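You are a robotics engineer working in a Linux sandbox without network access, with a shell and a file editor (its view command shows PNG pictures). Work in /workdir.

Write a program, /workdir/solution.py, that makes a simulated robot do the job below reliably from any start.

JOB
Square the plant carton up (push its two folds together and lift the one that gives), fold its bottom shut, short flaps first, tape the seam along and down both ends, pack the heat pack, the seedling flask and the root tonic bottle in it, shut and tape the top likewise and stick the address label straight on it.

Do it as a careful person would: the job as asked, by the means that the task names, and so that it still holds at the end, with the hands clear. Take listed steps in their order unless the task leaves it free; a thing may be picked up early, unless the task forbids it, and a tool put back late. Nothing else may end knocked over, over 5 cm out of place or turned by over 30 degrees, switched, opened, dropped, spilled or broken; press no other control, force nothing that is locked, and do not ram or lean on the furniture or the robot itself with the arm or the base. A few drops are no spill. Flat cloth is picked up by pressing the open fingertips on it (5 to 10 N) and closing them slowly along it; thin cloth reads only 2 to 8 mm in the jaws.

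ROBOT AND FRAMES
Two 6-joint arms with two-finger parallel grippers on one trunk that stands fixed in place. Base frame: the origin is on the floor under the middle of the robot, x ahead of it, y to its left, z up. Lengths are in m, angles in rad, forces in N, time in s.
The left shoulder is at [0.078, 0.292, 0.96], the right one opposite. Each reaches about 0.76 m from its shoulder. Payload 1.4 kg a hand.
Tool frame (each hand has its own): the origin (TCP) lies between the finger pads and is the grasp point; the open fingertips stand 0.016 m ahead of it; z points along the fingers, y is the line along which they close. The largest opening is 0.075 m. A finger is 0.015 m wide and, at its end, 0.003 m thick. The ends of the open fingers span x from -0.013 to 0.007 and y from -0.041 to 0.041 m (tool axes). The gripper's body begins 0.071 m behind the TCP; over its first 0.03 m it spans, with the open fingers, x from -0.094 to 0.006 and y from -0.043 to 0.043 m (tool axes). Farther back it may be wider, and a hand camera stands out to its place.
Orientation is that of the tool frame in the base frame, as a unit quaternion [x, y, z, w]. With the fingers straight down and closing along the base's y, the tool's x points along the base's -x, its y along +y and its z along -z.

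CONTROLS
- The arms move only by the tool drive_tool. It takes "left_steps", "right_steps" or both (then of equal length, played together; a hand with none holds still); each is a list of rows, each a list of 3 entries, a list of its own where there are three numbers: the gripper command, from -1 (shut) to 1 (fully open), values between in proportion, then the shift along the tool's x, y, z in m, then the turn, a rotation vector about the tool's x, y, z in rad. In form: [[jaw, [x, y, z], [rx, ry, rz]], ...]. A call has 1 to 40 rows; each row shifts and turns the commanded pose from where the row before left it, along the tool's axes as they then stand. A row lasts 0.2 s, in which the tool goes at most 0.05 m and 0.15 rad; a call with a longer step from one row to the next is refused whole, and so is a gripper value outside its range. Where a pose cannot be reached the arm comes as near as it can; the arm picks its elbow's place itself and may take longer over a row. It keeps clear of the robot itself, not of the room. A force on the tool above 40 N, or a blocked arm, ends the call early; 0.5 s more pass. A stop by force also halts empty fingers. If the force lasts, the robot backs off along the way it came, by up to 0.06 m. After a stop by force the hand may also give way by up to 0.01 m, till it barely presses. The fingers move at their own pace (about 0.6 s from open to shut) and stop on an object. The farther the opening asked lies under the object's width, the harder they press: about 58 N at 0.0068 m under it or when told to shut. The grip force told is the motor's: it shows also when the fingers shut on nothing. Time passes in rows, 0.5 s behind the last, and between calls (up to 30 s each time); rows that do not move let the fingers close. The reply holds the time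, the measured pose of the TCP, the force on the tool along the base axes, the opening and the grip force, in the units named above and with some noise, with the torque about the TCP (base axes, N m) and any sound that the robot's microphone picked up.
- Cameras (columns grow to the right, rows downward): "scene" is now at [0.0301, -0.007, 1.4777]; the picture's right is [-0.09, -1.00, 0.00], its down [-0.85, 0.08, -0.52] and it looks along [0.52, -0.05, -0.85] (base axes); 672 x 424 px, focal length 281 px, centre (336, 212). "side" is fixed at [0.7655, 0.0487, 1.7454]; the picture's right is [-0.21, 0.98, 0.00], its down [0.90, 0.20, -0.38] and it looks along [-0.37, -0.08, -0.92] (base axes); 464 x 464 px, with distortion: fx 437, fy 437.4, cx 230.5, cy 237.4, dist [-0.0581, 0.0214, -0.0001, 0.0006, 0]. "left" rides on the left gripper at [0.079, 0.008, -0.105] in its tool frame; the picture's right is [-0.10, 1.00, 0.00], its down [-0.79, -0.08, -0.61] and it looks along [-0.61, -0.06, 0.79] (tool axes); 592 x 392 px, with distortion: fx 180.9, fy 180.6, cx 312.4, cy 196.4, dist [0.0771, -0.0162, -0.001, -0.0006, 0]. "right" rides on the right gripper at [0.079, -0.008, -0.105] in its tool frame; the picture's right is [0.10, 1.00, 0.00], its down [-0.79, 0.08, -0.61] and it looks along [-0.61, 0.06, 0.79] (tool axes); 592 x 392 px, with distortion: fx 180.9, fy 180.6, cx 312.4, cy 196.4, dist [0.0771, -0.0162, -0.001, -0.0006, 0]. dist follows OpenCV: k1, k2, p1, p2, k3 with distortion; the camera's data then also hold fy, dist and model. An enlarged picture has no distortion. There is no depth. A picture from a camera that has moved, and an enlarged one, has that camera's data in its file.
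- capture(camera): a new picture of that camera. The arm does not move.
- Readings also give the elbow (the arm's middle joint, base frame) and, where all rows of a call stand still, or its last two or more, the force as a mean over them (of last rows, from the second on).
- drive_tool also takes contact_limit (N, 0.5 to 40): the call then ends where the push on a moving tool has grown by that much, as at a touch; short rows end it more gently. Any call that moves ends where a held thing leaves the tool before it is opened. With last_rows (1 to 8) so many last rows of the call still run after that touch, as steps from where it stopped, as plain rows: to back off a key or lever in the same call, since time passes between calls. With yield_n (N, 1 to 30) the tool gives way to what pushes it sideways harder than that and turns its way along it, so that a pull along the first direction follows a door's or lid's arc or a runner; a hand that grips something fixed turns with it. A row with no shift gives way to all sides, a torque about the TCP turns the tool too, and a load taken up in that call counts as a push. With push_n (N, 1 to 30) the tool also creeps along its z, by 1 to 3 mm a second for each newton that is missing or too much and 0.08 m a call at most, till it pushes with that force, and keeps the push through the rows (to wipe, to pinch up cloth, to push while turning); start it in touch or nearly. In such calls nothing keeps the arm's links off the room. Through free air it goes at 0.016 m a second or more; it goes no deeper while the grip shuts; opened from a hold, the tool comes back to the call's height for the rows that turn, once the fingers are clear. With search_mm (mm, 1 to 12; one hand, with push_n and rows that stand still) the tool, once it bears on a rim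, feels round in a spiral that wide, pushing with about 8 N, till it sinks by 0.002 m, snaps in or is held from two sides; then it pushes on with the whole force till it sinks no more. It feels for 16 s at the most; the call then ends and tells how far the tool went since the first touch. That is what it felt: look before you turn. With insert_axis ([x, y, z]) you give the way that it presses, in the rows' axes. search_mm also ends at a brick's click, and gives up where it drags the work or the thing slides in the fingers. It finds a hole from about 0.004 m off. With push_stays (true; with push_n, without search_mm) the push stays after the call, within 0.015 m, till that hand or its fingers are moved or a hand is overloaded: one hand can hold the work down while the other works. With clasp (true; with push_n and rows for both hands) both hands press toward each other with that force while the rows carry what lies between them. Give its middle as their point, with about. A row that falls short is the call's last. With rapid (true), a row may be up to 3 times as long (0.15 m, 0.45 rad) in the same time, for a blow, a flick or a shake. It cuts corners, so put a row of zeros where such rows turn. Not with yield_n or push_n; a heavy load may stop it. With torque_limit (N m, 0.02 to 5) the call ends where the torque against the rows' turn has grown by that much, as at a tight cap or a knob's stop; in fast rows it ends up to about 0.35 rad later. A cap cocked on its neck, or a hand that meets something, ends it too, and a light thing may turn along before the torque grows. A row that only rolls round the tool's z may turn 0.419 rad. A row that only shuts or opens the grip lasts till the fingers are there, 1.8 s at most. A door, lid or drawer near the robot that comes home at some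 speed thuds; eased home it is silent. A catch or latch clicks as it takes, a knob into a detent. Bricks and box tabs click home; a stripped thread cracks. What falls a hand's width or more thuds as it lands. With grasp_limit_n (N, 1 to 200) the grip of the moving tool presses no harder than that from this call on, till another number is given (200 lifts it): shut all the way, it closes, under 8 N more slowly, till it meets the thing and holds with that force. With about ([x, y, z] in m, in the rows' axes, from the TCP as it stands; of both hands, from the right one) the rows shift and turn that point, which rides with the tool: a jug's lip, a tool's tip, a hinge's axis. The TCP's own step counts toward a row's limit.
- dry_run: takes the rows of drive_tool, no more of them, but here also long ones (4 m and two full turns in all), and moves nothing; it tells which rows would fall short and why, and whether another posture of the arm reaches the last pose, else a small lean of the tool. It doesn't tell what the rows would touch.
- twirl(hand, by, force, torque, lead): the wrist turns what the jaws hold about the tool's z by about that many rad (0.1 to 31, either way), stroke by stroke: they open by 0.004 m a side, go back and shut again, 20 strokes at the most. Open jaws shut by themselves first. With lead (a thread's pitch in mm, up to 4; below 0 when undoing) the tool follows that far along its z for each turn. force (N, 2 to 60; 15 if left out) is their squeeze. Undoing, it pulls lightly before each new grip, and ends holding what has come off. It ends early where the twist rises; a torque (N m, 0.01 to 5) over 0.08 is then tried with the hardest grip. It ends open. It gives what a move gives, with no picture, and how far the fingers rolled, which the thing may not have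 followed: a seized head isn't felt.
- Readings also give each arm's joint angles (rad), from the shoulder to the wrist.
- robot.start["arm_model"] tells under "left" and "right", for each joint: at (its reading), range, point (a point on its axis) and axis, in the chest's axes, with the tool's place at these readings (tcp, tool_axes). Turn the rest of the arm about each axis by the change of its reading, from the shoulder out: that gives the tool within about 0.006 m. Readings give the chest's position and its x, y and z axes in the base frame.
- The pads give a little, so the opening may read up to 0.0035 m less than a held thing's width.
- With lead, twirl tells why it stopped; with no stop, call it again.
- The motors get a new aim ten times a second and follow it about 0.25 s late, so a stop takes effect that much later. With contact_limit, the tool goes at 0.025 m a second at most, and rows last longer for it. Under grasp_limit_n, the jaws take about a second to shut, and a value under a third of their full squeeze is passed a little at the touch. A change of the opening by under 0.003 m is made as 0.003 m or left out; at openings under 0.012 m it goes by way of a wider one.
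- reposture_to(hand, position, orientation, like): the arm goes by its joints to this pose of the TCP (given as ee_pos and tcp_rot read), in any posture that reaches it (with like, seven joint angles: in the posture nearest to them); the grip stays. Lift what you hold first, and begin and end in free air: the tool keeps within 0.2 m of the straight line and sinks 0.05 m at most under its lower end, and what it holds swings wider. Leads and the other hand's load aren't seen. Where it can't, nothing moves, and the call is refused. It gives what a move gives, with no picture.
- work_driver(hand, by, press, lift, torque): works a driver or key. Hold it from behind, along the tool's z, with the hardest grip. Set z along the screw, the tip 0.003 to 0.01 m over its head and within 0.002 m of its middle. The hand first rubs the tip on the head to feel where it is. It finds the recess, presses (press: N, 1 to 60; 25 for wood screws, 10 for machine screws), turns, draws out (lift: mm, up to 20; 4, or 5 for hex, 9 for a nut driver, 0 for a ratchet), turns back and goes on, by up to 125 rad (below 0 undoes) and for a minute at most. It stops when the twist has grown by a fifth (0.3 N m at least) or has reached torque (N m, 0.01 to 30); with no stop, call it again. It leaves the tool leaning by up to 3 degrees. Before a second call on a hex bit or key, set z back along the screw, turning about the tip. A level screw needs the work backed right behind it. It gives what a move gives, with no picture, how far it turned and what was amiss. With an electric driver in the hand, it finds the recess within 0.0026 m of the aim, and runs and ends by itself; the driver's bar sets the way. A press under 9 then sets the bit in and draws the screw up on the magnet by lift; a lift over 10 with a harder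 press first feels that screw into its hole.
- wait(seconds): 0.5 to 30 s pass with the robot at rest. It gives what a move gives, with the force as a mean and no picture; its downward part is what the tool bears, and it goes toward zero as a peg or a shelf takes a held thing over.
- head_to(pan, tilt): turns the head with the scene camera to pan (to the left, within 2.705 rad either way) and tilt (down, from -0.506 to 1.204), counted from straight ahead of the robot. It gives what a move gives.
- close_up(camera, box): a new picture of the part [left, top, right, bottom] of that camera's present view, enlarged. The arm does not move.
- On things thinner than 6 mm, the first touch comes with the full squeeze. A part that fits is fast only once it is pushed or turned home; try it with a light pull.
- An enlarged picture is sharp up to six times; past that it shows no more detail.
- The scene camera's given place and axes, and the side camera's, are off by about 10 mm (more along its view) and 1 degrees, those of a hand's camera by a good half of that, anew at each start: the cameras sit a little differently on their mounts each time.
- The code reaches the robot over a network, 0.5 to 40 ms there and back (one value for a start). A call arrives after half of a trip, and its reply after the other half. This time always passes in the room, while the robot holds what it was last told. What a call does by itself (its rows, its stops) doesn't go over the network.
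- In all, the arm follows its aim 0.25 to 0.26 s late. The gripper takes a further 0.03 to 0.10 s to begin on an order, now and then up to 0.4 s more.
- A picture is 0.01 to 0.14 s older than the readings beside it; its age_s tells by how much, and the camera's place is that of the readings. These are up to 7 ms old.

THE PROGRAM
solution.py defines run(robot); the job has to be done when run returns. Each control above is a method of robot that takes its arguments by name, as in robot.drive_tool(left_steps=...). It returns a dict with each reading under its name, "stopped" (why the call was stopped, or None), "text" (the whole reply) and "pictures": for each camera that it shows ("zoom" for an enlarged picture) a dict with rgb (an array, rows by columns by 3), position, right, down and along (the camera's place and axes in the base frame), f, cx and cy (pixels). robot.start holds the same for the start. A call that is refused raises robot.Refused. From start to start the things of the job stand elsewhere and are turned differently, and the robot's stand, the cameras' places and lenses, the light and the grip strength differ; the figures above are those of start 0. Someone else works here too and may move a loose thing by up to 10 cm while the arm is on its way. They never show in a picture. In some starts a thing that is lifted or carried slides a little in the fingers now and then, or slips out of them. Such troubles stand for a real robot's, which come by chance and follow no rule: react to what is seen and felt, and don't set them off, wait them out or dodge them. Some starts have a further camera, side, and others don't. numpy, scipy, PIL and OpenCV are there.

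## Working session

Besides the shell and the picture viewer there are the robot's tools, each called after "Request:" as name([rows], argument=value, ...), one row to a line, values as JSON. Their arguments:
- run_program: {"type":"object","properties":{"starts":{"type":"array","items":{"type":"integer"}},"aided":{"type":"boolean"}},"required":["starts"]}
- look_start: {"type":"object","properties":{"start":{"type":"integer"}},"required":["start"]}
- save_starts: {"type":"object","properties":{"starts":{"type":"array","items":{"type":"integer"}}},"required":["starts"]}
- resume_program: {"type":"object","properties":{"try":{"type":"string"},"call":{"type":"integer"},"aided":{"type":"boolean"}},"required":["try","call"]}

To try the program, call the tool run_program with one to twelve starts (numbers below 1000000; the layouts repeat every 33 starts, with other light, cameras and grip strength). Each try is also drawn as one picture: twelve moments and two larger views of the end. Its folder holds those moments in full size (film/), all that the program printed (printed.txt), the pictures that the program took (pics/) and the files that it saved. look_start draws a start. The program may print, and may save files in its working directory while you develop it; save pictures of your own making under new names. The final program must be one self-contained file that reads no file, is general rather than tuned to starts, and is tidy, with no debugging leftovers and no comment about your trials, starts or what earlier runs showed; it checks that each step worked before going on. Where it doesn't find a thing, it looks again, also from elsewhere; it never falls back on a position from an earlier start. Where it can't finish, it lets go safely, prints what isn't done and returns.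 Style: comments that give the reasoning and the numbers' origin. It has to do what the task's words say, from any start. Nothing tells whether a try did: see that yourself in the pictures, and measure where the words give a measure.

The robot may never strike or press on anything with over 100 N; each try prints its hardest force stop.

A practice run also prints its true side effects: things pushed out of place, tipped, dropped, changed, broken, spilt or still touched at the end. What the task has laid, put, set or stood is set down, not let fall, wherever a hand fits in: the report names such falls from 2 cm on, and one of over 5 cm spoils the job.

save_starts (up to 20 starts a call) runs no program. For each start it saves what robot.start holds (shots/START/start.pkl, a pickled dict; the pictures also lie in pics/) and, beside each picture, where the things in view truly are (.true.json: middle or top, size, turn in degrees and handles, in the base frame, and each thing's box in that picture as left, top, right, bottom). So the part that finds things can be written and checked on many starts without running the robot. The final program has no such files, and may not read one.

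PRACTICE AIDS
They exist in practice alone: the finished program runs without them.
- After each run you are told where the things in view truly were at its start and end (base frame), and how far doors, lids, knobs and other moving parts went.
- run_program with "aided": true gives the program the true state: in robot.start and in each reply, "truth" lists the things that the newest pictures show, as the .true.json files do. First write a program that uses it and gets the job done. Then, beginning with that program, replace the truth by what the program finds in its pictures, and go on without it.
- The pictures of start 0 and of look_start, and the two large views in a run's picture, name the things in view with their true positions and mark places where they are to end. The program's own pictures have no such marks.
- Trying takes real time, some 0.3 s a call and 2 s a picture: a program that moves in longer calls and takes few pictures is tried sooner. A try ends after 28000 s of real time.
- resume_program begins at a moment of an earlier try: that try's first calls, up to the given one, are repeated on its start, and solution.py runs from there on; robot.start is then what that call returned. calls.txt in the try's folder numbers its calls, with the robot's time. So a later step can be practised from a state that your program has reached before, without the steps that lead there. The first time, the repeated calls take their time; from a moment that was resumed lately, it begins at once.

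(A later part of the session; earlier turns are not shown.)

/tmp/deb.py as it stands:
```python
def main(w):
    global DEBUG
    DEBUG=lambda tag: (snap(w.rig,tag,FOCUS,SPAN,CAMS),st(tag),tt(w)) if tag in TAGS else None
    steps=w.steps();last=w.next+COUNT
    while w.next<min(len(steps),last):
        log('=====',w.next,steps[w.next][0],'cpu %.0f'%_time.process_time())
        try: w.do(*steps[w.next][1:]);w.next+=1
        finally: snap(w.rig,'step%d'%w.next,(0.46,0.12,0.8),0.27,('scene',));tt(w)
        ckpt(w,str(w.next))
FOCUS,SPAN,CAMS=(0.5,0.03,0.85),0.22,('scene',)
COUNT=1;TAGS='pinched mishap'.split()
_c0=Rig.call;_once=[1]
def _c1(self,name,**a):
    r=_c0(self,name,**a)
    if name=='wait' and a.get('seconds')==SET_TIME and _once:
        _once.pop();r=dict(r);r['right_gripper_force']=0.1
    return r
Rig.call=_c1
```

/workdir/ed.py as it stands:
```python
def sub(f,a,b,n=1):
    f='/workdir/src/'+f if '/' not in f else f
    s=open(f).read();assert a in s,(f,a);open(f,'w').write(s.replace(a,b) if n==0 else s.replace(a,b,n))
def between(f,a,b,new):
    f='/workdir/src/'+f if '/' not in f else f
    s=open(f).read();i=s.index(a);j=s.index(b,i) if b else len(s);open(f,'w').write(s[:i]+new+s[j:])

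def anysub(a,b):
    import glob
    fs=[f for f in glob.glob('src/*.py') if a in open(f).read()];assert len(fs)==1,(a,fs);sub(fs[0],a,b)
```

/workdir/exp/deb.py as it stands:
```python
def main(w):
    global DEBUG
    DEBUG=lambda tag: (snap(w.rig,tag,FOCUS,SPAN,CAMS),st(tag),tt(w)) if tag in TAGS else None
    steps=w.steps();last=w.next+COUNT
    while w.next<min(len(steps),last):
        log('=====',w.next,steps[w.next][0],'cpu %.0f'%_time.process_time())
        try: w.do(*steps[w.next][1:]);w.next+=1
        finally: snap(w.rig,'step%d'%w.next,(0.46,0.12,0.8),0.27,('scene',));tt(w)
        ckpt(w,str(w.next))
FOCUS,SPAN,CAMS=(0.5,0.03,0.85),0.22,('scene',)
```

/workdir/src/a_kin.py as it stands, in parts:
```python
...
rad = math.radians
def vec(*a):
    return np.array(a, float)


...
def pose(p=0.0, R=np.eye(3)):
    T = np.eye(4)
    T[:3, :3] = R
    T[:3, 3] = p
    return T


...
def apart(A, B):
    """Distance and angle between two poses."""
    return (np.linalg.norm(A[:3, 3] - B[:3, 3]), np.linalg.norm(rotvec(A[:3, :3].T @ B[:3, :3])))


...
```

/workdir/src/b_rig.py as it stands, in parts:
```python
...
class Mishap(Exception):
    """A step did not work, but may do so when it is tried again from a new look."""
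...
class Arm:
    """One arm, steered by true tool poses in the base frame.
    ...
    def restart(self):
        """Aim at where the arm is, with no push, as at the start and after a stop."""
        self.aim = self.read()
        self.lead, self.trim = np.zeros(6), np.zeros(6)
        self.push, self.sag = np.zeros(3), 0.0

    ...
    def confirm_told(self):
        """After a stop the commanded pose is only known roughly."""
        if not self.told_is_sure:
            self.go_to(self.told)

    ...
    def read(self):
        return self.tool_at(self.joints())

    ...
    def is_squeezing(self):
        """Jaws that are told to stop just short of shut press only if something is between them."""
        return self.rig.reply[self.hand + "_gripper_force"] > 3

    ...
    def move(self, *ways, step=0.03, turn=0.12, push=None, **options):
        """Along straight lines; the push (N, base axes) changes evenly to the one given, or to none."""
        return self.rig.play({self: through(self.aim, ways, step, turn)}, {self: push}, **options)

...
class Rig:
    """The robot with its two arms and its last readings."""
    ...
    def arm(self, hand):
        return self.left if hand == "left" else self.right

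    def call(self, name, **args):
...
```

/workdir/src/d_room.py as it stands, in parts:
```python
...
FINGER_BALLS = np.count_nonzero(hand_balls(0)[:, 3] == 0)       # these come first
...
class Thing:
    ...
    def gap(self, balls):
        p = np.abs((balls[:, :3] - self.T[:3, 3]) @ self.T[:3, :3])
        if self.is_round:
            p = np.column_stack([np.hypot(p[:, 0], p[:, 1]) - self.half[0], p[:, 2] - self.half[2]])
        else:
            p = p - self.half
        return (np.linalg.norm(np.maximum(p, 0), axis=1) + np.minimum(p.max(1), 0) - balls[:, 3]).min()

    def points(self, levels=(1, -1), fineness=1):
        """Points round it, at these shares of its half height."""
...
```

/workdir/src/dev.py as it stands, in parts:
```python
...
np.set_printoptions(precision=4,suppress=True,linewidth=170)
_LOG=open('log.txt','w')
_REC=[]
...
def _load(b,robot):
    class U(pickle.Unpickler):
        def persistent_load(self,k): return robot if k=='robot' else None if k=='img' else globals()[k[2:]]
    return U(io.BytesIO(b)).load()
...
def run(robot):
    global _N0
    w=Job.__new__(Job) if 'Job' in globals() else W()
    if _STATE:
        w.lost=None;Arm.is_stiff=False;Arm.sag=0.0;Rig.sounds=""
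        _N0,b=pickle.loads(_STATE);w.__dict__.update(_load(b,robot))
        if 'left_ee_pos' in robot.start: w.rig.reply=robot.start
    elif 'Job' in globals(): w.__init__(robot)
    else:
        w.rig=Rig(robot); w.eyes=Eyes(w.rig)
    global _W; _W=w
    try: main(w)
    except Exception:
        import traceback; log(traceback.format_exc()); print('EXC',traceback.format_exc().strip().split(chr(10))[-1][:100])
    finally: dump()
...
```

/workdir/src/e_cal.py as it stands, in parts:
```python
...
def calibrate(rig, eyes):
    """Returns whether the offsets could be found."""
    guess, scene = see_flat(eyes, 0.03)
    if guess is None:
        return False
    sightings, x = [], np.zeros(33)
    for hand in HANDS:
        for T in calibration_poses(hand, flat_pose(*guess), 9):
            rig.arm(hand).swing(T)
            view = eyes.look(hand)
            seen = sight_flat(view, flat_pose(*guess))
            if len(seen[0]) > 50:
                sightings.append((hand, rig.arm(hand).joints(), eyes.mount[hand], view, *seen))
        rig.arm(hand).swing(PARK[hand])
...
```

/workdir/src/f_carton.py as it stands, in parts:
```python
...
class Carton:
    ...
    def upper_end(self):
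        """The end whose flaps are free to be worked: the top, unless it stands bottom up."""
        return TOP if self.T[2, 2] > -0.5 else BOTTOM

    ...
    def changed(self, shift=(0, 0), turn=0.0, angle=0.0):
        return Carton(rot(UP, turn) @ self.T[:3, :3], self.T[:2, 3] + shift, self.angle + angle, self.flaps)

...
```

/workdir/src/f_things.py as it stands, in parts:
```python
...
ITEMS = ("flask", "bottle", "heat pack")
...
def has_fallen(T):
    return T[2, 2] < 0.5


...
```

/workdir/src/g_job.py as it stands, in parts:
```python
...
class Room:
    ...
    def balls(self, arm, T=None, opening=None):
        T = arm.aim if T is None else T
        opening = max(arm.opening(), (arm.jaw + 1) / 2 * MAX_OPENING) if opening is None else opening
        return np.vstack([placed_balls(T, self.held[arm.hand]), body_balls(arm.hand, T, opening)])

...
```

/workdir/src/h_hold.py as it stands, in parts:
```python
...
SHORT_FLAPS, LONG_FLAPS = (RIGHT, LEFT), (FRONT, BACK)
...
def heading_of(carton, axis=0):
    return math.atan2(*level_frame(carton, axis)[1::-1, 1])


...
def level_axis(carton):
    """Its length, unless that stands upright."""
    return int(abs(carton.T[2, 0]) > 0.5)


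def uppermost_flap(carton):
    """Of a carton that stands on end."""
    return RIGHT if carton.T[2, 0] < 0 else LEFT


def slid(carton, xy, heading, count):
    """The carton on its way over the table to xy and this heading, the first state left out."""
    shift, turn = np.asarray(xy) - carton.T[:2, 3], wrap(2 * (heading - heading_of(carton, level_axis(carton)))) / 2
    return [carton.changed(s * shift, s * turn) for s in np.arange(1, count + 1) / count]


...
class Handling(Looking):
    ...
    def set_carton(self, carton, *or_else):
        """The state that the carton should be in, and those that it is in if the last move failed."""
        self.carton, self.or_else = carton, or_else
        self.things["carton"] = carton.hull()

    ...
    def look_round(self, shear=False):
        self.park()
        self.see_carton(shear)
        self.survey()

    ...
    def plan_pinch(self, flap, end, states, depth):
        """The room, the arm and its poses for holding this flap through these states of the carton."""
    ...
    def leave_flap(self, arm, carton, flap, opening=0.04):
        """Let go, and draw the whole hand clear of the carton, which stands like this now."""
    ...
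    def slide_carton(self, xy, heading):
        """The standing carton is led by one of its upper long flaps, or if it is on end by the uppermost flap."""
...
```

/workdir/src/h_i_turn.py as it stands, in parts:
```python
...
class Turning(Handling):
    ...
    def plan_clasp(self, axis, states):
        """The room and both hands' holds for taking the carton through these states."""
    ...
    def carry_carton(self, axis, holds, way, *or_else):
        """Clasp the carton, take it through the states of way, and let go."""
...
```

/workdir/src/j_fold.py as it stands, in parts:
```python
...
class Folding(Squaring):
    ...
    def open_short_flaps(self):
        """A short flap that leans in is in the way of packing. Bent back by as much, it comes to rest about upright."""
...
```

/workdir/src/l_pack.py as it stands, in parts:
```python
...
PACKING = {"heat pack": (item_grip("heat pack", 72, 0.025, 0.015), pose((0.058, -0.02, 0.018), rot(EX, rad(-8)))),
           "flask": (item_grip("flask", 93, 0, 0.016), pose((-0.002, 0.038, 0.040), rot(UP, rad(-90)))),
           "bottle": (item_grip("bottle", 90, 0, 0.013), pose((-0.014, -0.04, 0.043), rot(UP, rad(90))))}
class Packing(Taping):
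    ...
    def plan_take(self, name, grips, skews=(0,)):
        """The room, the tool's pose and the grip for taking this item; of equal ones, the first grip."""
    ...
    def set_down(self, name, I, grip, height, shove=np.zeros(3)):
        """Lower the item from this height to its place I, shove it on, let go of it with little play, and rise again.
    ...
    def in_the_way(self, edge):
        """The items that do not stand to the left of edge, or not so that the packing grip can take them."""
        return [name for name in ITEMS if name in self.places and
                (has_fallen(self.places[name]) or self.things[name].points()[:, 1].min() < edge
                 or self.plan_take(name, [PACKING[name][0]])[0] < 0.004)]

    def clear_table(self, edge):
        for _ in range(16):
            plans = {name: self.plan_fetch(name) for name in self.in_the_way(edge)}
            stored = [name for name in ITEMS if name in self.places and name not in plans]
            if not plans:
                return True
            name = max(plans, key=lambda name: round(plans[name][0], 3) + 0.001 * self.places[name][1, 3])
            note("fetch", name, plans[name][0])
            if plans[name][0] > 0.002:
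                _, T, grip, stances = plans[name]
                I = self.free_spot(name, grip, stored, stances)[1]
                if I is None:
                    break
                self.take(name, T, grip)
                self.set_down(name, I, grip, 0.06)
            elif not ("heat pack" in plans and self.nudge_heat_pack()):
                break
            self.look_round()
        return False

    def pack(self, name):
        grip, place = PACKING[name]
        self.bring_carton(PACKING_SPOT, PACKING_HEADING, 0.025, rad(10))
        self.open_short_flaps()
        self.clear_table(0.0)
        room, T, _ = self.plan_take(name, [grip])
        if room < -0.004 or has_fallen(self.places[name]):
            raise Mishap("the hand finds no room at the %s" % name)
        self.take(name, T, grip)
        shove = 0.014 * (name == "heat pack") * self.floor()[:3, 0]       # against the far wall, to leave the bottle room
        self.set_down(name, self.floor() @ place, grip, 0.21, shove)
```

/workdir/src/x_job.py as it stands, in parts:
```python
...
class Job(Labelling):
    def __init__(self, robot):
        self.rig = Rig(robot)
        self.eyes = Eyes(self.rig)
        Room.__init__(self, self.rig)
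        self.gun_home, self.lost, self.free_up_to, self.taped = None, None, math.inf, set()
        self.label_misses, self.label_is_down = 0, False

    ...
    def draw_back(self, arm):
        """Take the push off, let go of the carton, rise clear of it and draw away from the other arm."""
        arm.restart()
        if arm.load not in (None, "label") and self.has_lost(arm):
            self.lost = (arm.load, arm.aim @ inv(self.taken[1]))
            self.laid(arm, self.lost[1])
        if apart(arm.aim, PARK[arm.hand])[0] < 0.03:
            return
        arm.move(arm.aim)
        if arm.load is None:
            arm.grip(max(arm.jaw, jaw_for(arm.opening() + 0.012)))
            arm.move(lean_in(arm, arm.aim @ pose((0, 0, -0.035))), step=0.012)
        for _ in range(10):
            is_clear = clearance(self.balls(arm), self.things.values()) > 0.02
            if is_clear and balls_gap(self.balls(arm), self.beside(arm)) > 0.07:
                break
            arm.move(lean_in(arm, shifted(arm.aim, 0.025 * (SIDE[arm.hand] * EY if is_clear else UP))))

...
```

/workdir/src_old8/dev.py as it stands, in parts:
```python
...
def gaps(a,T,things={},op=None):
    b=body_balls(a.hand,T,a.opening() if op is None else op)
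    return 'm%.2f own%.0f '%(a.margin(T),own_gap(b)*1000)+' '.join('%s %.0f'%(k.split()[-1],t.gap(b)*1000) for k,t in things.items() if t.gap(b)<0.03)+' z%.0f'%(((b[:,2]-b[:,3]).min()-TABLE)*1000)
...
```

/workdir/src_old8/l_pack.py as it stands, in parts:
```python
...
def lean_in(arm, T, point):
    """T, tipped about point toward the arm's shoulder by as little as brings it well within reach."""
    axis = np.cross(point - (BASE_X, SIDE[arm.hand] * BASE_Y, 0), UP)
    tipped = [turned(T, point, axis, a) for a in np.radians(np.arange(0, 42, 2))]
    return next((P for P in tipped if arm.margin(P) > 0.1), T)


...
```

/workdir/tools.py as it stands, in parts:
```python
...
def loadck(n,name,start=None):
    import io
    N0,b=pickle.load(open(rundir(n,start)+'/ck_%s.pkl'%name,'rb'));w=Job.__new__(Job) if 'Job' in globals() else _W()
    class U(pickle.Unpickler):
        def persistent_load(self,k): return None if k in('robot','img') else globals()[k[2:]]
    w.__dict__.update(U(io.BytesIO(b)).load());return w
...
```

```bash
cd /workdir && cat src/h_hold.py; ./rc 163 295 500 510 left | cut -c1-190
```

```text
# ------------------------------------------- watching the carton and sliding it

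SHORT_FLAPS, LONG_FLAPS = (RIGHT, LEFT), (FRONT, BACK)
# Where the arms' reach and their joints' ranges serve each part of the work best.
FOLDING_SPOT, TIPPING_SPOT, PACKING_SPOT = vec(0.48, 0.0), vec(0.50, 0.0), vec(0.46, 0.01)
TAPING_HEADING = rad(28.5)       # of the seam: the gun arm passes on its left, the holding arm on its right
STAND_OFF = pose((0, 0, -0.04))         # in the tool's frame: from where a flap is approached
TIP_CORNER = {1: vec(0.007, 0, TIP), -1: vec(-0.0065, 0, TIP)}       # on the camera's side and on the other; the pads grip there
DEBUG = None


def level_frame(carton, axis=0):
    """At the carton's middle: y along this one of its axes, to the robot's left; z up."""
    u = unit(carton.T[:3, axis] * (1, 1, 0))
    u *= np.sign(u[1])
    return pose(carton.T[:3, 3], np.column_stack([np.cross(u, UP), u, UP]))


def heading_of(carton, axis=0):
    return math.atan2(*level_frame(carton, axis)[1::-1, 1])


def with_flaps(carton, flaps, angle):
    """The carton with these of its upper flaps folded in by angle."""
    other = copy.copy(carton)
    other.flaps = {end: f.copy() for end, f in carton.flaps.items()}
    other.flaps[carton.upper_end()][list(flaps)] = angle
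    return other


def level_axis(carton):
    """Its length, unless that stands upright."""
    return int(abs(carton.T[2, 0]) > 0.5)


def uppermost_flap(carton):
    """Of a carton that stands on end."""
    return RIGHT if carton.T[2, 0] < 0 else LEFT


def slid(carton, xy, heading, count):
    """The carton on its way over the table to xy and this heading, the first state left out."""
    shift, turn = np.asarray(xy) - carton.T[:2, 3], wrap(2 * (heading - heading_of(carton, level_axis(carton)))) / 2
    return [carton.changed(s * shift, s * turn) for s in np.arange(1, count + 1) / count]


def flap_frame(carton, flap, end):
    """At the middle of a flap's crease: z toward its free edge, x toward its inner face."""
    a, b = carton.hinges()[[flap, (flap + 1) % 4]]
    inward = unit(np.cross(b - a, UP))
    return carton.T @ pose((a + b) / 2 - BOARD / 2 * inward + end * (HEIGHT / 2 - BOARD * (flap % 2)) * UP,
                           np.column_stack([inward, np.cross(end * UP, inward), end * UP]) @ rot(EY, carton.flaps[end][flap]))


def flap_grips(depth, flap):
    """Tool poses in a flap's frame that pinch it this far under its edge, the fingers coming from above or from one end."""
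    return [pose((0, -side * along, FLAP - depth), pointing(side * math.pi / 2, rad(slope), roll))
            for along, slopes in ((0, (60, 45, 80)), (0.05, (60, 45, 80, 30)), (0.095, (45, 30, 22, 15)), (0.104, (22, 15, 8)))
            for slope in slopes for side in (-1, 1) for roll in (math.pi, 0) if along < 0.06 or flap in LONG_FLAPS]


def off_flap(T, F):
    """From T, the way off the flap whose frame is F: back a little, and over its free edge."""
    return shifted(T @ pose((0, 0, -0.02)), 0.03 * F[:3, 2])


class Handling(Looking):
    """The carton's state is kept as a model, which is fitted to a picture after every move."""

    alarm_at = np.eye(4)

    def set_carton(self, carton, *or_else):
        """The state that the carton should be in, and those that it is in if the last move failed."""
        self.carton, self.or_else = carton, or_else
        self.things["carton"] = carton.hull()

    def see_carton(self, shear=False):
        """Find the carton near where it should be, or failing that farther off. Returns how far off it was."""
        guesses = (self.carton, *self.or_else)
        for far in (False, True):
            view = self.eyes.close(np.vstack([c.plates().reshape(-1, 3) for c in guesses]), margin=0.45 if far else 0.2)
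            hidden = self.hiding()
            if self.carton.T[2, 2] > 0.9:       # what is packed in it or stuck on it is no card
                hidden = np.vstack([hidden, vec(*(self.carton.T[:3, 3] + RIM * UP), 0.04)])
            fits = [fit_carton(view, hidden, guess, shear, far) for guess in guesses]
            if self.taped:      # on end it has much the same outline as bottom up
                fits = [(c, fill, score * (0.8 + 0.4 * tape_share(view, c) if c.T[2, 2] < -0.9 else 1)) for c, fill, score in fits]
            carton, fill, _ = max(fits, key=lambda fit: fit[2])
            off = np.abs(carton.plates() - self.carton.plates()).max()
            note("carton", far, carton.T[:3, 3], math.degrees(carton.angle), [int(f[2]) for f in fits], "fill %.3f off %.4f" % (fill, off))
            if fill > 0.8 if far else fill > 0.88 and off < 0.04:       # a true fit is filled by 0.9 and more
                self.set_carton(carton)
                return off
        raise Mishap("the carton is not to be seen")

    def look_round(self, shear=False):
        self.park()
        self.see_carton(shear)
        self.survey()

    def check_carton(self):
        """With the hands over the carton, a look is only good enough to tell whether it has been moved.

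        If the free look after such an alarm finds it in the same place, the hands misled, and they would again.
        """
        before = self.carton
        if apart(before.T, self.alarm_at)[0] > 0.008:
            try:
                moved = self.see_carton() > 0.022
            except Mishap:
                moved = True
            if moved:
                self.alarm_at = before.T
                raise Mishap("the carton has been moved")
            self.set_carton(before)

    def plan_pinch(self, flap, end, states, depth):
        """The room, the arm and its poses for holding this flap through these states of the carton."""
        frames = [flap_frame(c, flap, end) for c in states]
        ways, best = [[F @ grip for F in frames] for grip in flap_grips(depth, flap)], (-1.0,)
        free = self.carton_room(states[2::2]) + 0.005
        for arm in self.rig.arms:
            i, room = self.best_ways({arm: [[way[0] @ STAND_OFF, *way[::4], off_flap(way[-1], frames[-1])] for way in ways]},
                                     [states[0], *states[::4], states[-1]], {arm: BOARD}, pinched=(flap, end))
            note("pinch", flap, arm.hand, i, room)
            best = max(best, (min(room, free), arm, ways[i]), key=lambda b: b[0])
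        return best

    def pinch_flap(self, arm, T, flap, end):
        """The flap may be bent a little, so the jaws come as wide open as there is room for."""
        opening = next((width for width in (0.07, 0.055) if
                        self.room_on(arm, [T @ STAND_OFF, T], [self.carton] * 2, width, 0.01, (flap, end)) > 0.01), 0.04)
        arm.jaw, arm.push_at = jaw_for(opening), np.zeros(3)
        way, out = [T, T @ STAND_OFF], flap_frame(self.carton, flap, end)[:3, 2]
        while self.things["carton"].gap(self.balls(arm, way[-1], opening)[:FINGER_BALLS]) < 0.018 and len(way) < 7:
            way.append(lean_in(arm, shifted(way[-1] @ pose((0, 0, -0.005)), 0.01 * out)))
        self.park(self.other(arm))
        self.travel(arm, way.pop())
        self.check_carton()
        arm.settle(0.003, 2)
        arm.move(*way[::-1], step=0.015)
        note("at flap", arm.read()[:3, 3] - T[:3, 3])
        arm.settle(0.002)
        arm.grip(PINCH, 10)
        note("pinch", opening, arm.opening(), self.rig.reply[arm.hand + "_gripper_force"])
        if not arm.is_squeezing():
            raise Mishap("the jaws missed the flap")

    def leave_flap(self, arm, carton, flap, opening=0.04):
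        """Let go, and draw the whole hand clear of the carton, which stands like this now."""
        arm.grip(jaw_for(opening))
        self.set_carton(carton)
        way = [lean_in(arm, off_flap(arm.aim, flap_frame(carton, flap, carton.upper_end())))]
        while self.things["carton"].gap(self.balls(arm, way[-1])) < 0.02 and len(way) < 6:
            way.append(lean_in(arm, shifted(way[-1], 0.02 * UP)))
        arm.move(*way, step=0.02)

    def spot(self, xy):
        """This place, or the nearest to its left at which the carton can turn without touching the feeder."""
        while self.things["feeder"].gap(np.array([(*xy, TABLE + 0.04, math.hypot(END, SIDE_WALL))])) < 0.01:
            xy = xy + vec(0, 0.005)
        return xy

    def taping_spot(self):
        """The bottom's seam lies higher than the top's, so it must be nearer for the gun to reach its far end."""
        return self.spot(vec(max(0.42, self.table_edge + 0.078) if self.carton.upper_end() == BOTTOM else 0.45, 0.045))

    def slide_carton(self, xy, heading):
        """The standing carton is led by one of its upper long flaps, or if it is on end by the uppermost flap."""
        states, end, best = [self.carton] + slid(self.carton, xy, heading, 12), self.carton.upper_end(), (-1.0,)
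        flaps = [uppermost_flap(self.carton)] if level_axis(self.carton) else LONG_FLAPS
        for flap in sorted(flaps, key=lambda flap: flap_frame(self.carton, flap, end)[0, 3]):
            if best[0] < 0.012:
                best = max(best, (*self.plan_pinch(flap, end, states, 0.012), flap), key=lambda b: b[0])
        note("slide", xy, heading, best[0])
        if best[0] < 0:
            raise Mishap("no hand finds room to slide the carton")
        _, arm, way, flap = best
        self.pinch_flap(arm, way[0], flap, end)
        self.rig.play({arm: through(arm.aim, way[1:], 0.012, 0.06)})
        arm.settle(0.002)
        self.leave_flap(arm, states[-1], flap)

    def plan_push(self, arm, states):
        """The room and the way for pushing the lying tube sideways, with both fingertips at the foot of a short wall.

        A push on a leaning wall would fold the tube up, so there the fingertips glide on the table and meet the fold.
        """
        s, height = SIDE[arm.hand], 0.03 if states[0].angle > rad(75) else 0.001
        foot = vec(0, FLAT_HALF[1] - (s < 0) * LENGTH + s * BOARD, height)
        holds = [tip_pose(foot, rot(EX, -s * rad(lean)) @ frame(-UP, -s * side * EX), TIP_CORNER[side])
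                 for lean in ((35, 50, 62) if height > 0.01 else (0, 5, 10)) for side in (1, -1)]
        frames = [c.as_flat() for c in states]
        ways = [[frames[0] @ shifted(T, (0, 0.015 * s, z)) for z in (0.04, 0)] + [C @ T for C in frames] for T in holds]
        i, room = self.best_ways({arm: [[shifted(T, 0.01 * UP) for T in way] for way in ways]}, states[:1] * 2 + states, {arm: MAX_OPENING}, 0.01)
        note("push", arm.hand, i, room)
        return min(room, self.carton_room(states[1:])), ways[i]

    def push_tube(self, arm, way, goal):
        arm.jaw, arm.push_at = OPEN, vec(0, 0, TIP)
        self.travel(arm, way[0])
        self.check_carton()
        arm.move(shifted(way[1], 0.006 * UP), step=0.015)
        arm.settle()
        arm.move(way[1], push=-UP)
        arm.move(*way[2:], step=0.008, push=-UP + unit((way[-1] - way[2])[:3, 3]))
        arm.move(way[-1] @ inv(way[2]) @ way[0], step=0.015)
        self.set_carton(goal)
        self.park()
        self.see_carton(shear=True)

    def with_room(self, plan):
        """plan(carton) gives its room first. If that is short, a lying tube is pushed to where it is not."""
        best = plan(self.carton)
        most, push = best[0] + 0.002, None
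        for dy in (-0.04, 0.04, -0.07, -0.10, 0.07, -0.13) if abs(self.carton.T[2, 2]) < 0.5 else ():
            if most > 0.009:
                break
            states = [self.carton] + slid(self.carton, self.carton.T[:2, 3] + (0, dy), math.pi / 2, 4)
            arm = self.rig.left if dy < 0 else self.rig.right
            room, way = self.plan_push(arm, states)
            if room > most and (room := min(room, plan(states[-1])[0])) > most:
                most, push = room, (arm, way, states[-1])
        note("with room", best[0], most, push and push[2].T[:2, 3])
        if push:
            self.push_tube(*push)
            best = plan(self.carton)
        if best[0] < -0.004:
            raise Mishap("the hands find no room at the carton")
        return best
500 drive_ 1 aim [0.332 0.011 0.965] told [0.338 0.011 0.962] read [0.341 0.008 0.966] q [ 1.23  0.49  2.45 -1.38  2.63 -1.61] F [ 0. -1.  4.] op 0.070 
501 drive_ 5 aim [0.401 0.003 0.965] told [0.337 0.011 0.961] read [ 0.411 -0.001  0.968] q [ 1.05  0.57  2.29 -1.29  2.45 -1.62] F [-2.  4.  3.] op 0.070 
502 drive_ 1 aim [0.401 0.003 0.965] told [ 0.411 -0.001  0.962] read [0.411 0.002 0.968] q [ 1.05  0.57  2.29 -1.3   2.46 -1.62] F [ 2. -4. -4.] op 0.070 
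503 drive_ 1 aim [0.401 0.003 0.965] told [0.408 0.007 0.968] read [0.411 0.003 0.966] q [ 1.05  0.57  2.3  -1.3   2.46 -1.61] F [ 1. -2. -3.] op 0.003 
504 close_ - aim [0.401 0.003 0.965] told [0.408 0.007 0.968] read [0.411 0.003 0.966] q [ 1.05  0.57  2.3  -1.3   2.46 -1.61] F [ 1. -2. -3.] op 0.003 
505 drive_ 1 aim [0.402 0.005 0.964] told [0.408 0.007 0.968] read [0.411 0.003 0.966] q [ 1.05  0.57  2.3  -1.3   2.46 -1.61] F [-3.  1.  1.] op 0.003 
506 drive_ 1 aim [0.402 0.005 0.964] told [0.411 0.003 0.966] read [0.411 0.002 0.967] q [ 1.05  0.57  2.29 -1.3   2.46 -1.61] F [-2.  2.  0.] op 0.015 
507 drive_ 3 aim [0.368 0.01  0.964] told [0.411 0.003 0.966] read [0.379 0.007 0.964] q [ 1.13  0.53  2.37 -1.32  2.54 -1.6 ] F [ 3. -4. -2.] op 0.015 
508 drive_ 1 aim [0.368 0.01  0.989] told [0.374 0.01  0.969] read [0.379 0.007 0.989] q [ 1.13  0.43  2.37 -1.22  2.54 -1.6 ] F [ 2.  1. -5.] op 0.015 
509 drive_ 1 aim [0.368 0.01  1.014] told [0.375 0.007 0.996] read [0.379 0.008 1.014] q [ 1.12  0.34  2.35 -1.11  2.54 -1.6 ] F [ 0.  1. -4.] op 0.015 
510 drive_ 37 aim [0.254 0.544 1.007] told [0.375 0.008 1.022] read [0.263 0.543 1.007] q [-0.88  0.12  1.58  1.2   1.56 -0.02] F [ 1.  0. -1.] op 0.015 
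```

```bash
cd /workdir && cat src/h_i_turn.py; sed -n '/def grip/,/def confirm_told/p' src/b_rig.py | head -70
```

```text
# ------------------------------------------------------- turning the carton over

CLASP = 10              # N from each side: enough to seat all four fingertips, so that the carton cannot pivot
CLASP_OPENINGS = (0.05, 0.035)          # on the end walls and on the long walls
LEVEL = 0.19            # sine of the fingers' slope: steeper than 15 degrees, their tips slide on an upright wall


def carton_way(carton, axis, xy, count):
    """The carton on its way up, a quarter turn over about this axis, and down at its new place with the axis square to the robot."""
    F, lift, way = level_frame(carton, axis), 0.02, []
    for s in np.linspace(0, 1, count):
        R = rot(UP, min(1, 2 * s) * (math.pi / 2 - heading_of(carton, axis))) @ rot(F[:3, 1], s ** 1.5 * math.pi / 2)
        way.append(Carton(R @ carton.T[:3, :3], F[:2, 3] + s * (np.asarray(xy) - F[:2, 3]), carton.angle, carton.flaps))
    top = max(c.T[2, 3] for c in way) + lift
    heights = np.interp(np.linspace(0, 1, count), (0, 0.4, 0.75, 1), (way[0].T[2, 3] + lift, top, top, way[-1].T[2, 3] + lift))
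    return [carton] + [c.moved(shifted(c.T, max(z - c.T[2, 3], lift) * UP)) for c, z in zip(way, heights)] + [way[-1]]


def clasp_way(hand, cartons, axis, pitch, x, z, inward, camera_in):
    """The hand's poses with both fingertips on the wall that faces along the axis, for each of these cartons.

    The hand swivels about the line between its fingertips, to point at least that far inward and to stay near level.
    """
    s, first, way = SIDE[hand], inv(cartons[0].T) @ level_frame(cartons[0], axis), []
    for c in cartons:
        T = c.T @ first
        slope = abs((T[:3, :3] @ rot(EY, pitch))[2, 0])
        a = max(inward, math.acos(LEVEL / max(slope, LEVEL)))
        way.append(T @ tip_pose(vec(x, s * (END, SIDE_WALL)[axis], z),
                                rot(EY, pitch) @ rot(UP, -s * a) @ frame(EX, -s * camera_in * UP), TIP_CORNER[camera_in]))
    return way


def clasp_holds(axis):
    """For each spot on the two walls, the holds there. Both hands must press at the same spot, or the carton spins.

    The two fingertips stand along the wall's length where they can: that keeps the soft tube from shearing.
    """
    if axis == 1:
        return [[(rad(pitch), x, 0.028, rad(inward), camera_in) for camera_in in (-1, 1) for inward in (55, 50) for pitch in (20, 15, 10, 25, 30, 35)]
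                for x in (-0.075, 0, 0.03, -0.04)]
    return [[(rad(pitch), x, z, rad(inward), camera_in) for camera_in in (-1, 1) for inward in (60, 70, 80, 50)
             for pitch in (0, 15, -15, -30, -45) if abs(x) + 0.026 * math.sin(rad(abs(pitch))) < 0.048]
            for x, z in ((-0.03, 0.04), (-0.02, 0.025), (-0.038, 0.05))]


class Turning(Handling):
    """The carton is carried and turned between both hands, as it is too wide for one and too light to grip hard."""

    def plan_clasp(self, axis, states):
        """The room and both hands' holds for taking the carton through these states."""
        best = (-1.0, None)
        for holds in clasp_holds(axis):
            i, k, room = self.best_ways({arm: [clasp_way(arm.hand, states, axis, *hold) for hold in holds] for arm in self.rig.arms},
                                        states, dict.fromkeys(self.rig.arms, CLASP_OPENINGS[axis]), 0.015)
            note("carry", i, k, room)
            if room > best[0]:
                best = (room, (holds[i], holds[k]))
            if room > 0.012:
                break
        return best

    def carry_carton(self, axis, holds, way, *or_else):
        """Clasp the carton, take it through the states of way, and let go."""
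        arms = self.rig.arms
        paths = {arm: clasp_way(arm.hand, way, axis, *hold) for arm, hold in zip(arms, holds)}
        outward = {arm: [SIDE[arm.hand] * level_frame(c, axis)[:3, 1] for c in way] for arm in arms}

        def go(steps, force, away=0.0):
            return self.rig.play({arm: [shifted(paths[arm][i], away * outward[arm][i]) for i in steps] for arm in arms},
                                 {arm: [-force * outward[arm][i] for i in steps] for arm in arms})

        for arm, hold in zip(arms, holds):
            arm.jaw, arm.push_at = jaw_for(CLASP_OPENINGS[axis]), TIP_CORNER[hold[-1]]
            self.travel(arm, shifted(paths[arm][0], 0.015 * outward[arm][0] + 0.02 * UP))
        self.check_carton()
        self.set_carton(self.carton, way[-1], *or_else)
        go([0, 0], 0, 0.008)
        for arm in arms:
            arm.settle(0.002)
        go([0, 0], 0)
        go([0, 0], CLASP)
        if DEBUG: DEBUG("clasped")
        go(range(len(way) - 1), CLASP)
        if DEBUG: DEBUG("turned")
        self.rig.move_both(*(shifted(paths[arm][-1], -0.002 * UP) for arm in arms), step=0.005, pushes=[arm.push for arm in arms])
        squeeze = sum((arm.aim - arm.read())[:3, 3] @ outward[arm][-1] for arm in arms)
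        note("squeeze", squeeze)
        if squeeze > 0.03:
            raise Mishap("the carton has slipped from between the hands")
        go([-1, -1], 0)
        go([-1, -1], 0, 0.02)
        self.set_carton(way[-1].changed(angle=math.pi / 2 - way[-1].angle), way[-1], *or_else)      # standing, a sheared tube springs square

    def plan_turn(self, axis, xy, carton):
        return self.plan_clasp(axis, carton_way(carton, axis, xy, 5))

    def turn_carton(self, axis, xy):
        xy = self.spot(xy)
        _, holds = self.with_room(partial(self.plan_turn, axis, xy))
        unturned = self.carton.changed(xy - self.carton.T[:2, 3], math.pi / 2 - heading_of(self.carton, axis))
        self.carry_carton(axis, holds, carton_way(self.carton, axis, xy, 25), unturned)

    def slide_carton(self, xy, heading):
        """Once its long flaps are down there is none left to lead it by, and it is slid between both hands if they have room."""
        if level_axis(self.carton) or self.carton.flaps[self.carton.upper_end()][list(LONG_FLAPS)].min() < rad(60):
            return super().slide_carton(xy, heading)
        room, holds = self.plan_clasp(1, [self.carton] + slid(self.carton, xy, heading, 3))
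        if room > -0.004:
            self.carry_carton(1, holds, [self.carton] + slid(self.carton, xy, heading, 10))
    def grip(self, jaw, force=None):
        self.jaw = jaw
        options = {} if force is None else {"grasp_limit_n": force}
        self.rig.play({self: [self.aim]}, {self: self.push}, **options)
        return self.opening()

    def ease(self):
        """A load that has slid down in the jaws lands early. The arm must not press on it, or it would drop as they open."""
        if self.read()[2, 3] > self.aim[2, 3] + 0.008:
            self.restart()
        self.move(self.aim)

    def settle(self, tolerance=0.001, tries=4):
        """In free air: trim each joint until the tool reads its aim. If it does not follow, it touches something."""
        before = math.inf
        for _ in range(tries):
            d, a = apart(self.read(), self.aim)
            if d < tolerance and a < 12 * tolerance or d > max(0.007, 0.8 * before):
                break
            before = d
            error = self.solve(self.aim)[0] - self.joints()
            off = np.abs(error) > tolerance * vec(1, 1, 1, 2, 2, 5)
            self.lead = np.where(off, 0.8 * LAG * np.sign(error), self.lead)
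            self.trim = np.clip(self.trim + np.where(off, error, 0) * 0.9, -0.1, 0.1)
            self.rig.play({self: [self.aim]}, {self: self.push})


class Rig:
    """The robot with its two arms and its last readings."""

    def __init__(self, robot):
        self.robot = robot
        self.reply, self.sounds = robot.start, ""
        self.left, self.right = self.arms = [Arm(self, hand) for hand in HANDS]

    def arm(self, hand):
        return self.left if hand == "left" else self.right

    def call(self, name, **args):
        reply = getattr(self.robot, name)(**args)
        if "left_ee_pos" in reply:
            self.reply = reply
            self.sounds += reply.get("heard") or ""
            if reply["stopped"] and name != "drive_tool":
                self.note_stop()
                raise Mishap(reply["stopped"])
        return reply

    def play(self, paths, pushes=None, **options):
        """Run each arm's poses, one a row, side by side; a push is one force to change to, or one for each row."""
        n, commands = max(len(p) for p in paths.values()), {}
        for arm, path in paths.items():
            push = (pushes or {}).get(arm)
            push = np.zeros(3) if push is None else np.asarray(push, float)
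            pushed = push if push.ndim == 2 else np.linspace(arm.push, push, n + 1)[1:]
            arm.sag = 0.0
            commands[arm] = [arm.command(path[min(i, len(path) - 1)], pushed[i]) for i in range(n)]
        try:
            if list(paths) == [self.left] and self.left.load == "gun" and self.left.is_stiff and self.left.sag > SAG:
                for T in commands[self.left][::-2][::-1]:
                    self.left.go_to(T)
            else:
                self.send(commands, options)
        except Mishap:
            for arm in self.arms if self.reply["stopped"] else paths:
                arm.restart()
            raise

    def send(self, commands, options):
        """Drive through these motor poses. After a false alarm both arms are given their commands again."""
```

```bash
cd /workdir && grep -n "def is_squeezing" -A8 src/b_rig.py; grep -n "is_squeezing" src/*.py | cut -c1-140; grep -n "^PINCH" src/*.py; sed -n '/    def send/,$p' src/b_rig.py | head -75; cat mj | head -20
```

```text
106:    def is_squeezing(self):
107-        """Jaws that are told to stop just short of shut press only if something is between them."""
108-        return self.rig.reply[self.hand + "_gripper_force"] > 3
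109-
110-    def is_false_alarm(self, stop, poses, row):
111-        """Empty fingers that lose touch with something pass for having lost it, and an arm that sags as planned for blocked."""
112-        if "blocked" in stop:
113-            return (self.sag > SAG and "outside" not in stop and row == len(poses.get(self, ())) - 1
114-                    and apart(self.motor_pose(), poses[self][row])[0] < self.sag + 0.05)
src/b_rig.py:106:    def is_squeezing(self):
src/h_hold.py:148:        if not arm.is_squeezing():
src/j_fold.py:36:        if not arm.is_squeezing():
src/l_pack.py:114:        if arm.is_squeezing():
    def send(self, commands, options):
        """Drive through these motor poses. After a false alarm both arms are given their commands again."""
        n = max(map(len, commands.values()))
        while n:
            held = {arm: [arm.told] * n for arm in self.arms}
            done = self.drive(commands, options)
            if "blocked" in (stop := self.reply["stopped"] or ""):
                for arm, poses in {**held, **commands}.items():
                    arm.is_stiff |= arm.hand in stop
                    arm.go_to(poses[done - 1])
            elif stop:
                commands, done = {**held, **commands}, min(done, n - 1)
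            commands, n = {arm: c[done:] for arm, c in commands.items()}, n - done

    def drive(self, commands, options):
        """Send as many of these motor poses as one call takes, and return how many are behind us.

        drive_tool's rows count from the commanded pose, which the robot does not tell, so it is tracked here.
        """
        poses, ends = {arm: [arm.told] for arm in commands}, []
        for goals in zip(*commands.values()):
            parts = max(len(line(p[-1], T, 0.048, 0.145)) for p, T in zip(poses.values(), goals))
            if ends and ends[-1] + parts > 40:
                break
            for p, T in zip(poses.values(), goals):
                p += [blend(p[-1], T, (k + 1) / parts) for k in range(parts)]
            ends.append(len(p) - 1)
        reply = self.call("drive_tool", **options, **{
            arm.hand + "_steps": [[arm.jaw, D[:3, 3].tolist(), rotvec(D[:3, :3]).tolist()] for D in map(np.matmul, map(inv, p), p[1:])]
            for arm, p in poses.items()})
        # A stop ends the call, and so does a row that falls short.
        stop = re.match(r"stopped in row (\d+) \((left|right)", reply["stopped"] or "")
        short = {hand: (int(row), float(d), float(a)) for hand, row, d, a in re.findall(
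            r"(left|right) hand out of reach.*?row (\d+).*?short by ([\d.]+) m and ([\d.]+) rad", reply["text"])}
        row = int(stop[1]) if stop else min((s[0] for s in short.values()), default=ends[-1])
        for arm, p in poses.items():
            arm.told = p[row]
            if arm.hand in short:
                d, a = apart(p[row - 1], p[row])
                back = short[arm.hand][1] / d if d > 0.2 * a else short[arm.hand][2] / max(a, 1e-6)
                arm.told = blend(p[row], p[row - 1], min(1.0, back))
            arm.told_is_sure &= not short
        if reply["stopped"]:
            self.note_stop()
            if not (stop and self.arm(stop[2]).is_false_alarm(reply["stopped"], poses, row)):
                raise Mishap(reply["stopped"])
        if any(d > 0.015 or a > 0.08 for _, d, a in short.values()):
            raise Mishap("an arm was held back short of its aim")
        return max(1, sum(end <= row for end in ends))

    def note_stop(self):
        """A stop resets both commands to the measured poses."""
        for arm in self.arms:
            arm.told, arm.told_is_sure = arm.motor_pose(), False

    def move_both(self, left, right, step=0.03, turn=0.12, pushes=(None, None), **options):
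        goals = dict(zip(self.arms, (left, right)))
        n = max(len(line(arm.aim, T, step, turn)) for arm, T in goals.items())
        return self.play({arm: [blend(arm.aim, T, (i + 1) / n) for i in range(n)] for arm, T in goals.items()},
                         dict(zip(self.arms, pushes)), **options)

    def picture(self, camera, box=None):
        if box is None:
            return self.call("capture", camera=camera)["pictures"][camera]
        return self.call("close_up", camera=camera, box=[int(round(v)) for v in box])["pictures"]["zoom"]
#!/usr/bin/env python3
"""./mj [-v] [-sN] starts... : the job (its first N steps) on the mock"""
import os
os.environ['OMP_NUM_THREADS']='1'
import sys,time
exec(open('/workdir/tools.py').read())
cv2.setNumThreads(1)
V='-v' in sys.argv;N=next((int(a[2:]) for a in sys.argv if a.startswith('-s')),99)
K=next((a[2:].split(',') for a in sys.argv if a.startswith('-k')),[])
def one(s):
    w=mock(s);t0=time.time();out=[];im=None
    for n,(step,fn,ok) in enumerate(w.steps()[:N]):
        WARN.clear();NOTES.clear();err=''
        try:
            fn();w.look_round()
            if not ok(): err=' NOT OK'
        except Mishap as e: err=' FAILED '+str(e)+' @'+'>'.join(f.name for f in traceback.extract_tb(e.__traceback__)[1:])
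        except Exception as e: err=' EXC '+traceback.format_exc()[-300:]
        for k in list(WARN):
            if k[0].startswith('pin_lower') and 'told' in k[1] and WARN[k]>-0.008 or k[1].endswith('told far') and WARN[k]>-0.16 or k[1]=='told arms' and WARN[k]>0.02: del WARN[k]
```

```bash
cd /workdir && python3 - <<'EOF'
exec(open('ed.py').read())
sub('h_hold.py','''        if not arm.is_squeezing():
            raise Mishap("the jaws missed the flap")''','''        if not arm.is_squeezing():      # the grip sometimes comes late
            self.rig.call("wait", seconds=1)
        if not arm.is_squeezing():
            raise Mishap("the jaws missed the flap")''')
sub('x_job.py','''            arm.move(lean_in(arm, arm.aim @ pose((0, 0, -0.035))), step=0.012)
''','''            for back in (0.035, 0.015, 0.015):        # a finger that stayed under a flap would take the carton along
                way_out = lean_in(arm, arm.aim @ pose((0, 0, -back)))
                if back < 0.02 and (self.carton.gaps(self.balls(arm)[:FINGER_BALLS]).min() > 0.015 or self.gap(arm, way_out, ("carton",)) < 0):
                    break
                arm.move(way_out, step=0.012)
''')
sub('l_pack.py','''        """The items that do not stand to the left of edge, or not so that the packing grip can take them."""
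        return [name for name in ITEMS if name in self.places and
                (has_fallen(self.places[name]) or self.things[name].points()[:, 1].min() < edge
                 or self.plan_take(name, [PACKING[name][0]])[0] < 0.004)]
''','''        """The items that do not stand to the left of edge, or not so that the packing grip can take them.

        One that stands where it was just put has the best place that there is.
        """
        return [name for name in ITEMS if name in self.places and
                (has_fallen(self.places[name]) or apart(self.places[name], self.put_at.get(name, pose()))[0] > 0.02 and
                 (self.things[name].points()[:, 1].min() < edge or self.plan_take(name, [PACKING[name][0]])[0] < 0.004))]
''')
sub('l_pack.py','''                self.set_down(name, I, grip, 0.06)
            elif''','''                self.set_down(name, I, grip, 0.06)
                self.put_at[name] = self.places[name]
            elif''')
sub('l_pack.py','''        self.open_short_flaps()
        self.clear_table(0.0)''','''        self.open_short_flaps()
        self.put_at.clear()
        self.clear_table(0.0)''')
sub('x_job.py','''        self.label_misses, self.label_is_down = 0, False''','''        self.put_at, self.label_misses, self.label_is_down = {}, 0, False''')
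sub('dev.py','w.lost=None;','w.lost=None;w.put_at={};')
EOF
cat > /tmp/off.py <<'EOF'
import glob,sys
s=''.join(open(f).read() for f in sorted(glob.glob('/workdir/src/[a-y]_*.py')))+open('/workdir/src/dev.py').read().replace("_LOG=open('log.txt','w')","_LOG=sys.stdout")
exec(s)
def state(run,ck):
    global _W
    w=Job.__new__(Job);w.lost=None;w.put_at={};Arm.is_stiff=False;Arm.sag=0.0;Rig.sounds=""
    w.__dict__.update(_load(pickle.loads(open(glob.glob('/workdir/runs/%s'%run)[0]+'/ck_%s.pkl'%ck,'rb').read())[1],None));_W=w
    return w
EOF
cp /tmp/off.py exp/off.py
cat > /tmp/t1.py <<'EOF'
exec(open('/workdir/exp/off.py').read())
w=state('163_start295',9)
c0=w.carton;print(c0.T,heading_of(c0,1))
note=lambda *a:None
for xy,h in(((0.384,0.058),33),((0.384,0.058),147),((0.384,0.058),90),((0.42,0.1),50),((0.40,-0.05),120),((0.58,0.1),60),((0.58,-0.05),130)):
    c=c0.changed(vec(*xy)-c0.T[:2,3],rad(h)-heading_of(c0,1));w.set_carton(c)
    out=[]
    for frac in(1,0.5):
        g=c.T[:2,3]+frac*(vec(0.5,0)-c.T[:2,3]);hh=rad(h+frac*(90-h))
        st_=[c]+slid(c,g,hh,12)
        out.append((round(w.plan_pinch(uppermost_flap(c),c.upper_end(),st_,0.012)[0],4),round(w.plan_clasp(1,[c]+slid(c,g,hh,3))[0],4)))
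    print(xy,h,out)
EOF
python3 /tmp/t1.py
```

```text
[[-0.      0.02   -0.9998  0.5088]
 [ 0.     -0.9998 -0.02    0.0056]
 [-1.     -0.      0.      0.8535]
 [ 0.      0.      0.      1.    ]] 1.5907963267948966
(0.384, 0.058) 33 [(np.float64(-0.0178), np.float64(-0.0408)), (np.float64(-0.0326), np.float64(-0.0566))]
(0.384, 0.058) 147 [(np.float64(-0.0151), np.float64(-0.0042)), (np.float64(-0.0173), np.float64(-0.0055))]
(0.384, 0.058) 90 [(np.float64(-0.0169), 0.015), (np.float64(-0.016), 0.015)]
(0.42, 0.1) 50 [(np.float64(-0.0086), np.float64(0.0092)), (np.float64(0.0001), np.float64(0.0092))]
(0.4, -0.05) 120 [(np.float64(-0.0055), np.float64(0.0105)), (np.float64(-0.0007), np.float64(0.0105))]
(0.58, 0.1) 60 [(np.float64(0.0021), -0.0077), (0.02, -0.0077)]
(0.58, -0.05) 130 [(np.float64(0.0032), np.float64(-0.0671)), (0.02, np.float64(-0.0671))]
```

```bash
cd /workdir && grep -n "slide_carton" src/*.py | cut -c1-120; python3 - <<'EOF'
exec(open('ed.py').read())
sub('h_hold.py','''    def slide_carton(self, xy, heading):
        """The standing carton is led by one of its upper long flaps, or if it is on end by the uppermost flap."""''',
'''    def lead_by_flap(self, xy, heading):
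        """Slide the standing carton by an upper long flap, or if it is on end by the uppermost one. Returns whether there was room."""''')
sub('h_hold.py','''            raise Mishap("no hand finds room to slide the carton")
''','''            return False
''')
sub('h_hold.py','''        self.leave_flap(arm, states[-1], flap)

    def plan_push''','''        self.leave_flap(arm, states[-1], flap)
        return True

    def plan_push''')
s=open('src/h_i_turn.py').read()
i=s.index('    def slide_carton')
s=s[:i]+'''    def slide_carton(self, xy, heading):
        """If there is no flap to lead it by, as they are down or out of reach, it is slid between both hands."""
        is_shut = not level_axis(self.carton) and self.carton.flaps[self.carton.upper_end()][list(LONG_FLAPS)].min() > rad(60)
        if is_shut or not self.lead_by_flap(xy, heading):
            room, holds = self.plan_clasp(1, [self.carton] + slid(self.carton, xy, heading, 3))
            if room > -0.004:
                self.carry_carton(1, holds, [self.carton] + slid(self.carton, xy, heading, 10))
            elif not is_shut:
                raise Mishap("the hands find no room to slide the carton")
'''
open('src/h_i_turn.py','w').write(s)
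EOF
cp exp/deb.py /tmp/deb.py; cat >> /tmp/deb.py <<'EOF'
COUNT=2;TAGS='clasped turned mishap'.split()
_m=main
def main(w):
    for a in w.rig.arms: a.restart();a.told_is_sure=False;a.confirm_told()
    w.set_carton(w.carton.changed(vec(0.384,0.058)-w.carton.T[:2,3],rad(33)));w.look_round();_m(w)
EOF
./mk /tmp/deb.py 163 9 295; grep -n "def restart" -A12 src/b_rig.py; grep -n "def confirm_told" -A16 src/b_rig.py
```

```text
src/h_hold.py:172:    def slide_carton(self, xy, heading):
src/h_i_turn.py:106:    def slide_carton(self, xy, heading):
src/h_i_turn.py:109:            return super().slide_carton(xy, heading)
src/j_fold.py:103:            self.slide_carton(xy, heading)
resume try runs/163_start295 call 497
58:    def restart(self):
59-        """Aim at where the arm is, with no push, as at the start and after a stop."""
60-        self.aim = self.read()
61-        self.lead, self.trim = np.zeros(6), np.zeros(6)
62-        self.push, self.sag = np.zeros(3), 0.0
63-
64-    def go_to(self, T):
65-        """Give the commanded motor pose outright."""
66-        self.told, self.told_is_sure = T, True
67-        self.rig.call("reposture_to", hand=self.hand, position=T[:3, 3].tolist(), orientation=Rotation.from_matrix(T[:3, :3]).as_quat().tolist())
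68-
69-    def confirm_told(self):
70-        """After a stop the commanded pose is only known roughly."""
69:    def confirm_told(self):
70-        """After a stop the commanded pose is only known roughly."""
71-        if not self.told_is_sure:
72-            self.go_to(self.told)
73-
74-    def motor_pose(self):
75-        reply = self.rig.reply
76-        return pose(reply[self.hand + "_ee_pos"], Rotation.from_quat(reply[self.hand + "_tcp_rot"]).as_matrix())
77-
78-    def joints(self):
79-        return ik(self.hand, self.motor_pose())[0]
80-
81-    def tool_at(self, q):
82-        return shifted(fk(self.hand, q + self.offset), self.shift)
83-
84-    def read(self):
85-        return self.tool_at(self.joints())
```

Request:
resume_program(try="163_start295", call=516, aided=true)

```text
start 295: the program ran to its end; ended at 808 s after 45 calls; force stops 0; side effects: none; picture: runs/164_start295/film.png
truly, at the start (base frame, m): heat pack middle [0.686, 0.205, 0.751], turned -71.0 degrees; plant carton inside top [0.495, 0.068, 0.818], turned -109.0 degrees; seedling flask middle [0.406, 0.244, 0.779], turned -157.0 degrees; root tonic bottle middle [0.497, 0.219, 0.781], turned -50.0 degrees; address label middle [0.495, -0.341, 0.815], turned -109.0 degrees; plant carton back bottom flap middle [0.404, -0.06, 0.751], turned to 0.0 degrees (shut 90.0, open 0.0); plant carton right bottom flap middle [0.397, -0.094, 0.744], turned to -0.0 degrees (shut 90.0, open 0.0); plant carton back wall middle [0.493, -0.09, 0.751], turned to 178.0 degrees (shut 90.0, open 0.0); plant carton front bottom flap middle [0.453, 0.082, 0.742], turned to 0.0 degrees (shut 90.0, open 0.0); plant carton left bottom flap middle [0.468, 0.114, 0.748],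 turned to 0.0 degrees (shut 90.0, open 0.0); plant carton back top flap middle [0.582, -0.121, 0.751], turned to 0.0 degrees (shut 90.0, open 0.0); plant carton left wall middle [0.553, 0.085, 0.748], turned to 2.0 degrees (shut 90.0, open 0.0); green tape gun middle [0.557, 0.379, 0.769], turned 2.0 degrees; label feeder middle [0.519, -0.35, 0.777], turned -109.0 degrees; plant carton front top flap middle [0.631, 0.021, 0.742], turned to 0.0 degrees (shut 90.0, open 0.0)
truly, at the end (base frame, m): plant carton middle [0.339, 0.109, 0.797], turned 33.0 degrees; heat pack middle [0.611, 0.345, 0.751], turned 2.0 degrees; plant carton inside top [0.381, 0.044, 0.748], turned 33.0 degrees; seedling flask middle [0.389, 0.389, 0.779], turned -144.0 degrees; root tonic bottle middle [0.473, 0.389, 0.781], turned -32.0 degrees; address label middle [0.495, -0.341, 0.815], turned -109.0 degrees; green tape gun middle [0.291, 0.628, 0.769], turned -26.0 degrees; label feeder middle [0.519, -0.35, 0.777], turned -109.0 degrees; pot deck middle [0.568, -0.595, 0.754], turned -2.0 degrees; parts block middle [0.458, -0.82, 0.748], turned -90.0 degrees
truly, parts that move: plant carton back bottom flap turns from 90 (shut) to 0 (open) degrees: 0 at the start, -19.6 to 90.4 on the way, 90.3 at the end; plant carton right bottom flap turns from 90 (shut) to 0 (open) degrees: -0 at the start, -0.1 to 155.7 on the way, 91.7 at the end; plant carton back wall turns from 90 (shut) to 0 (open) degrees: 178 at the start, 45 to 178 on the way, 88.5 at the end; plant carton front bottom flap turns from 90 (shut) to 0 (open) degrees: 0 at the start, -0.9 to 90.4 on the way, 90.4 at the end; plant carton left bottom flap turns from 90 (shut) to 0 (open) degrees: 0 at the start, 0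 to 152.8 on the way, 90.7 at the end; plant carton back top flap turns from 90 (shut) to 0 (open) degrees: 0 at the start, -0.1 to 3.4 on the way, 0.4 at the end; plant carton left wall turns from 90 (shut) to 0 (open) degrees: 2 at the start, 2 to 135 on the way, 91.5 at the end; plant carton front top flap turns from 90 (shut) to 0 (open) degrees: 0 at the start, -2.3 to 3.3 on the way, 0.9 at the end
EXC <run_path>.Mishap: the hands find no room to slide the carton
```

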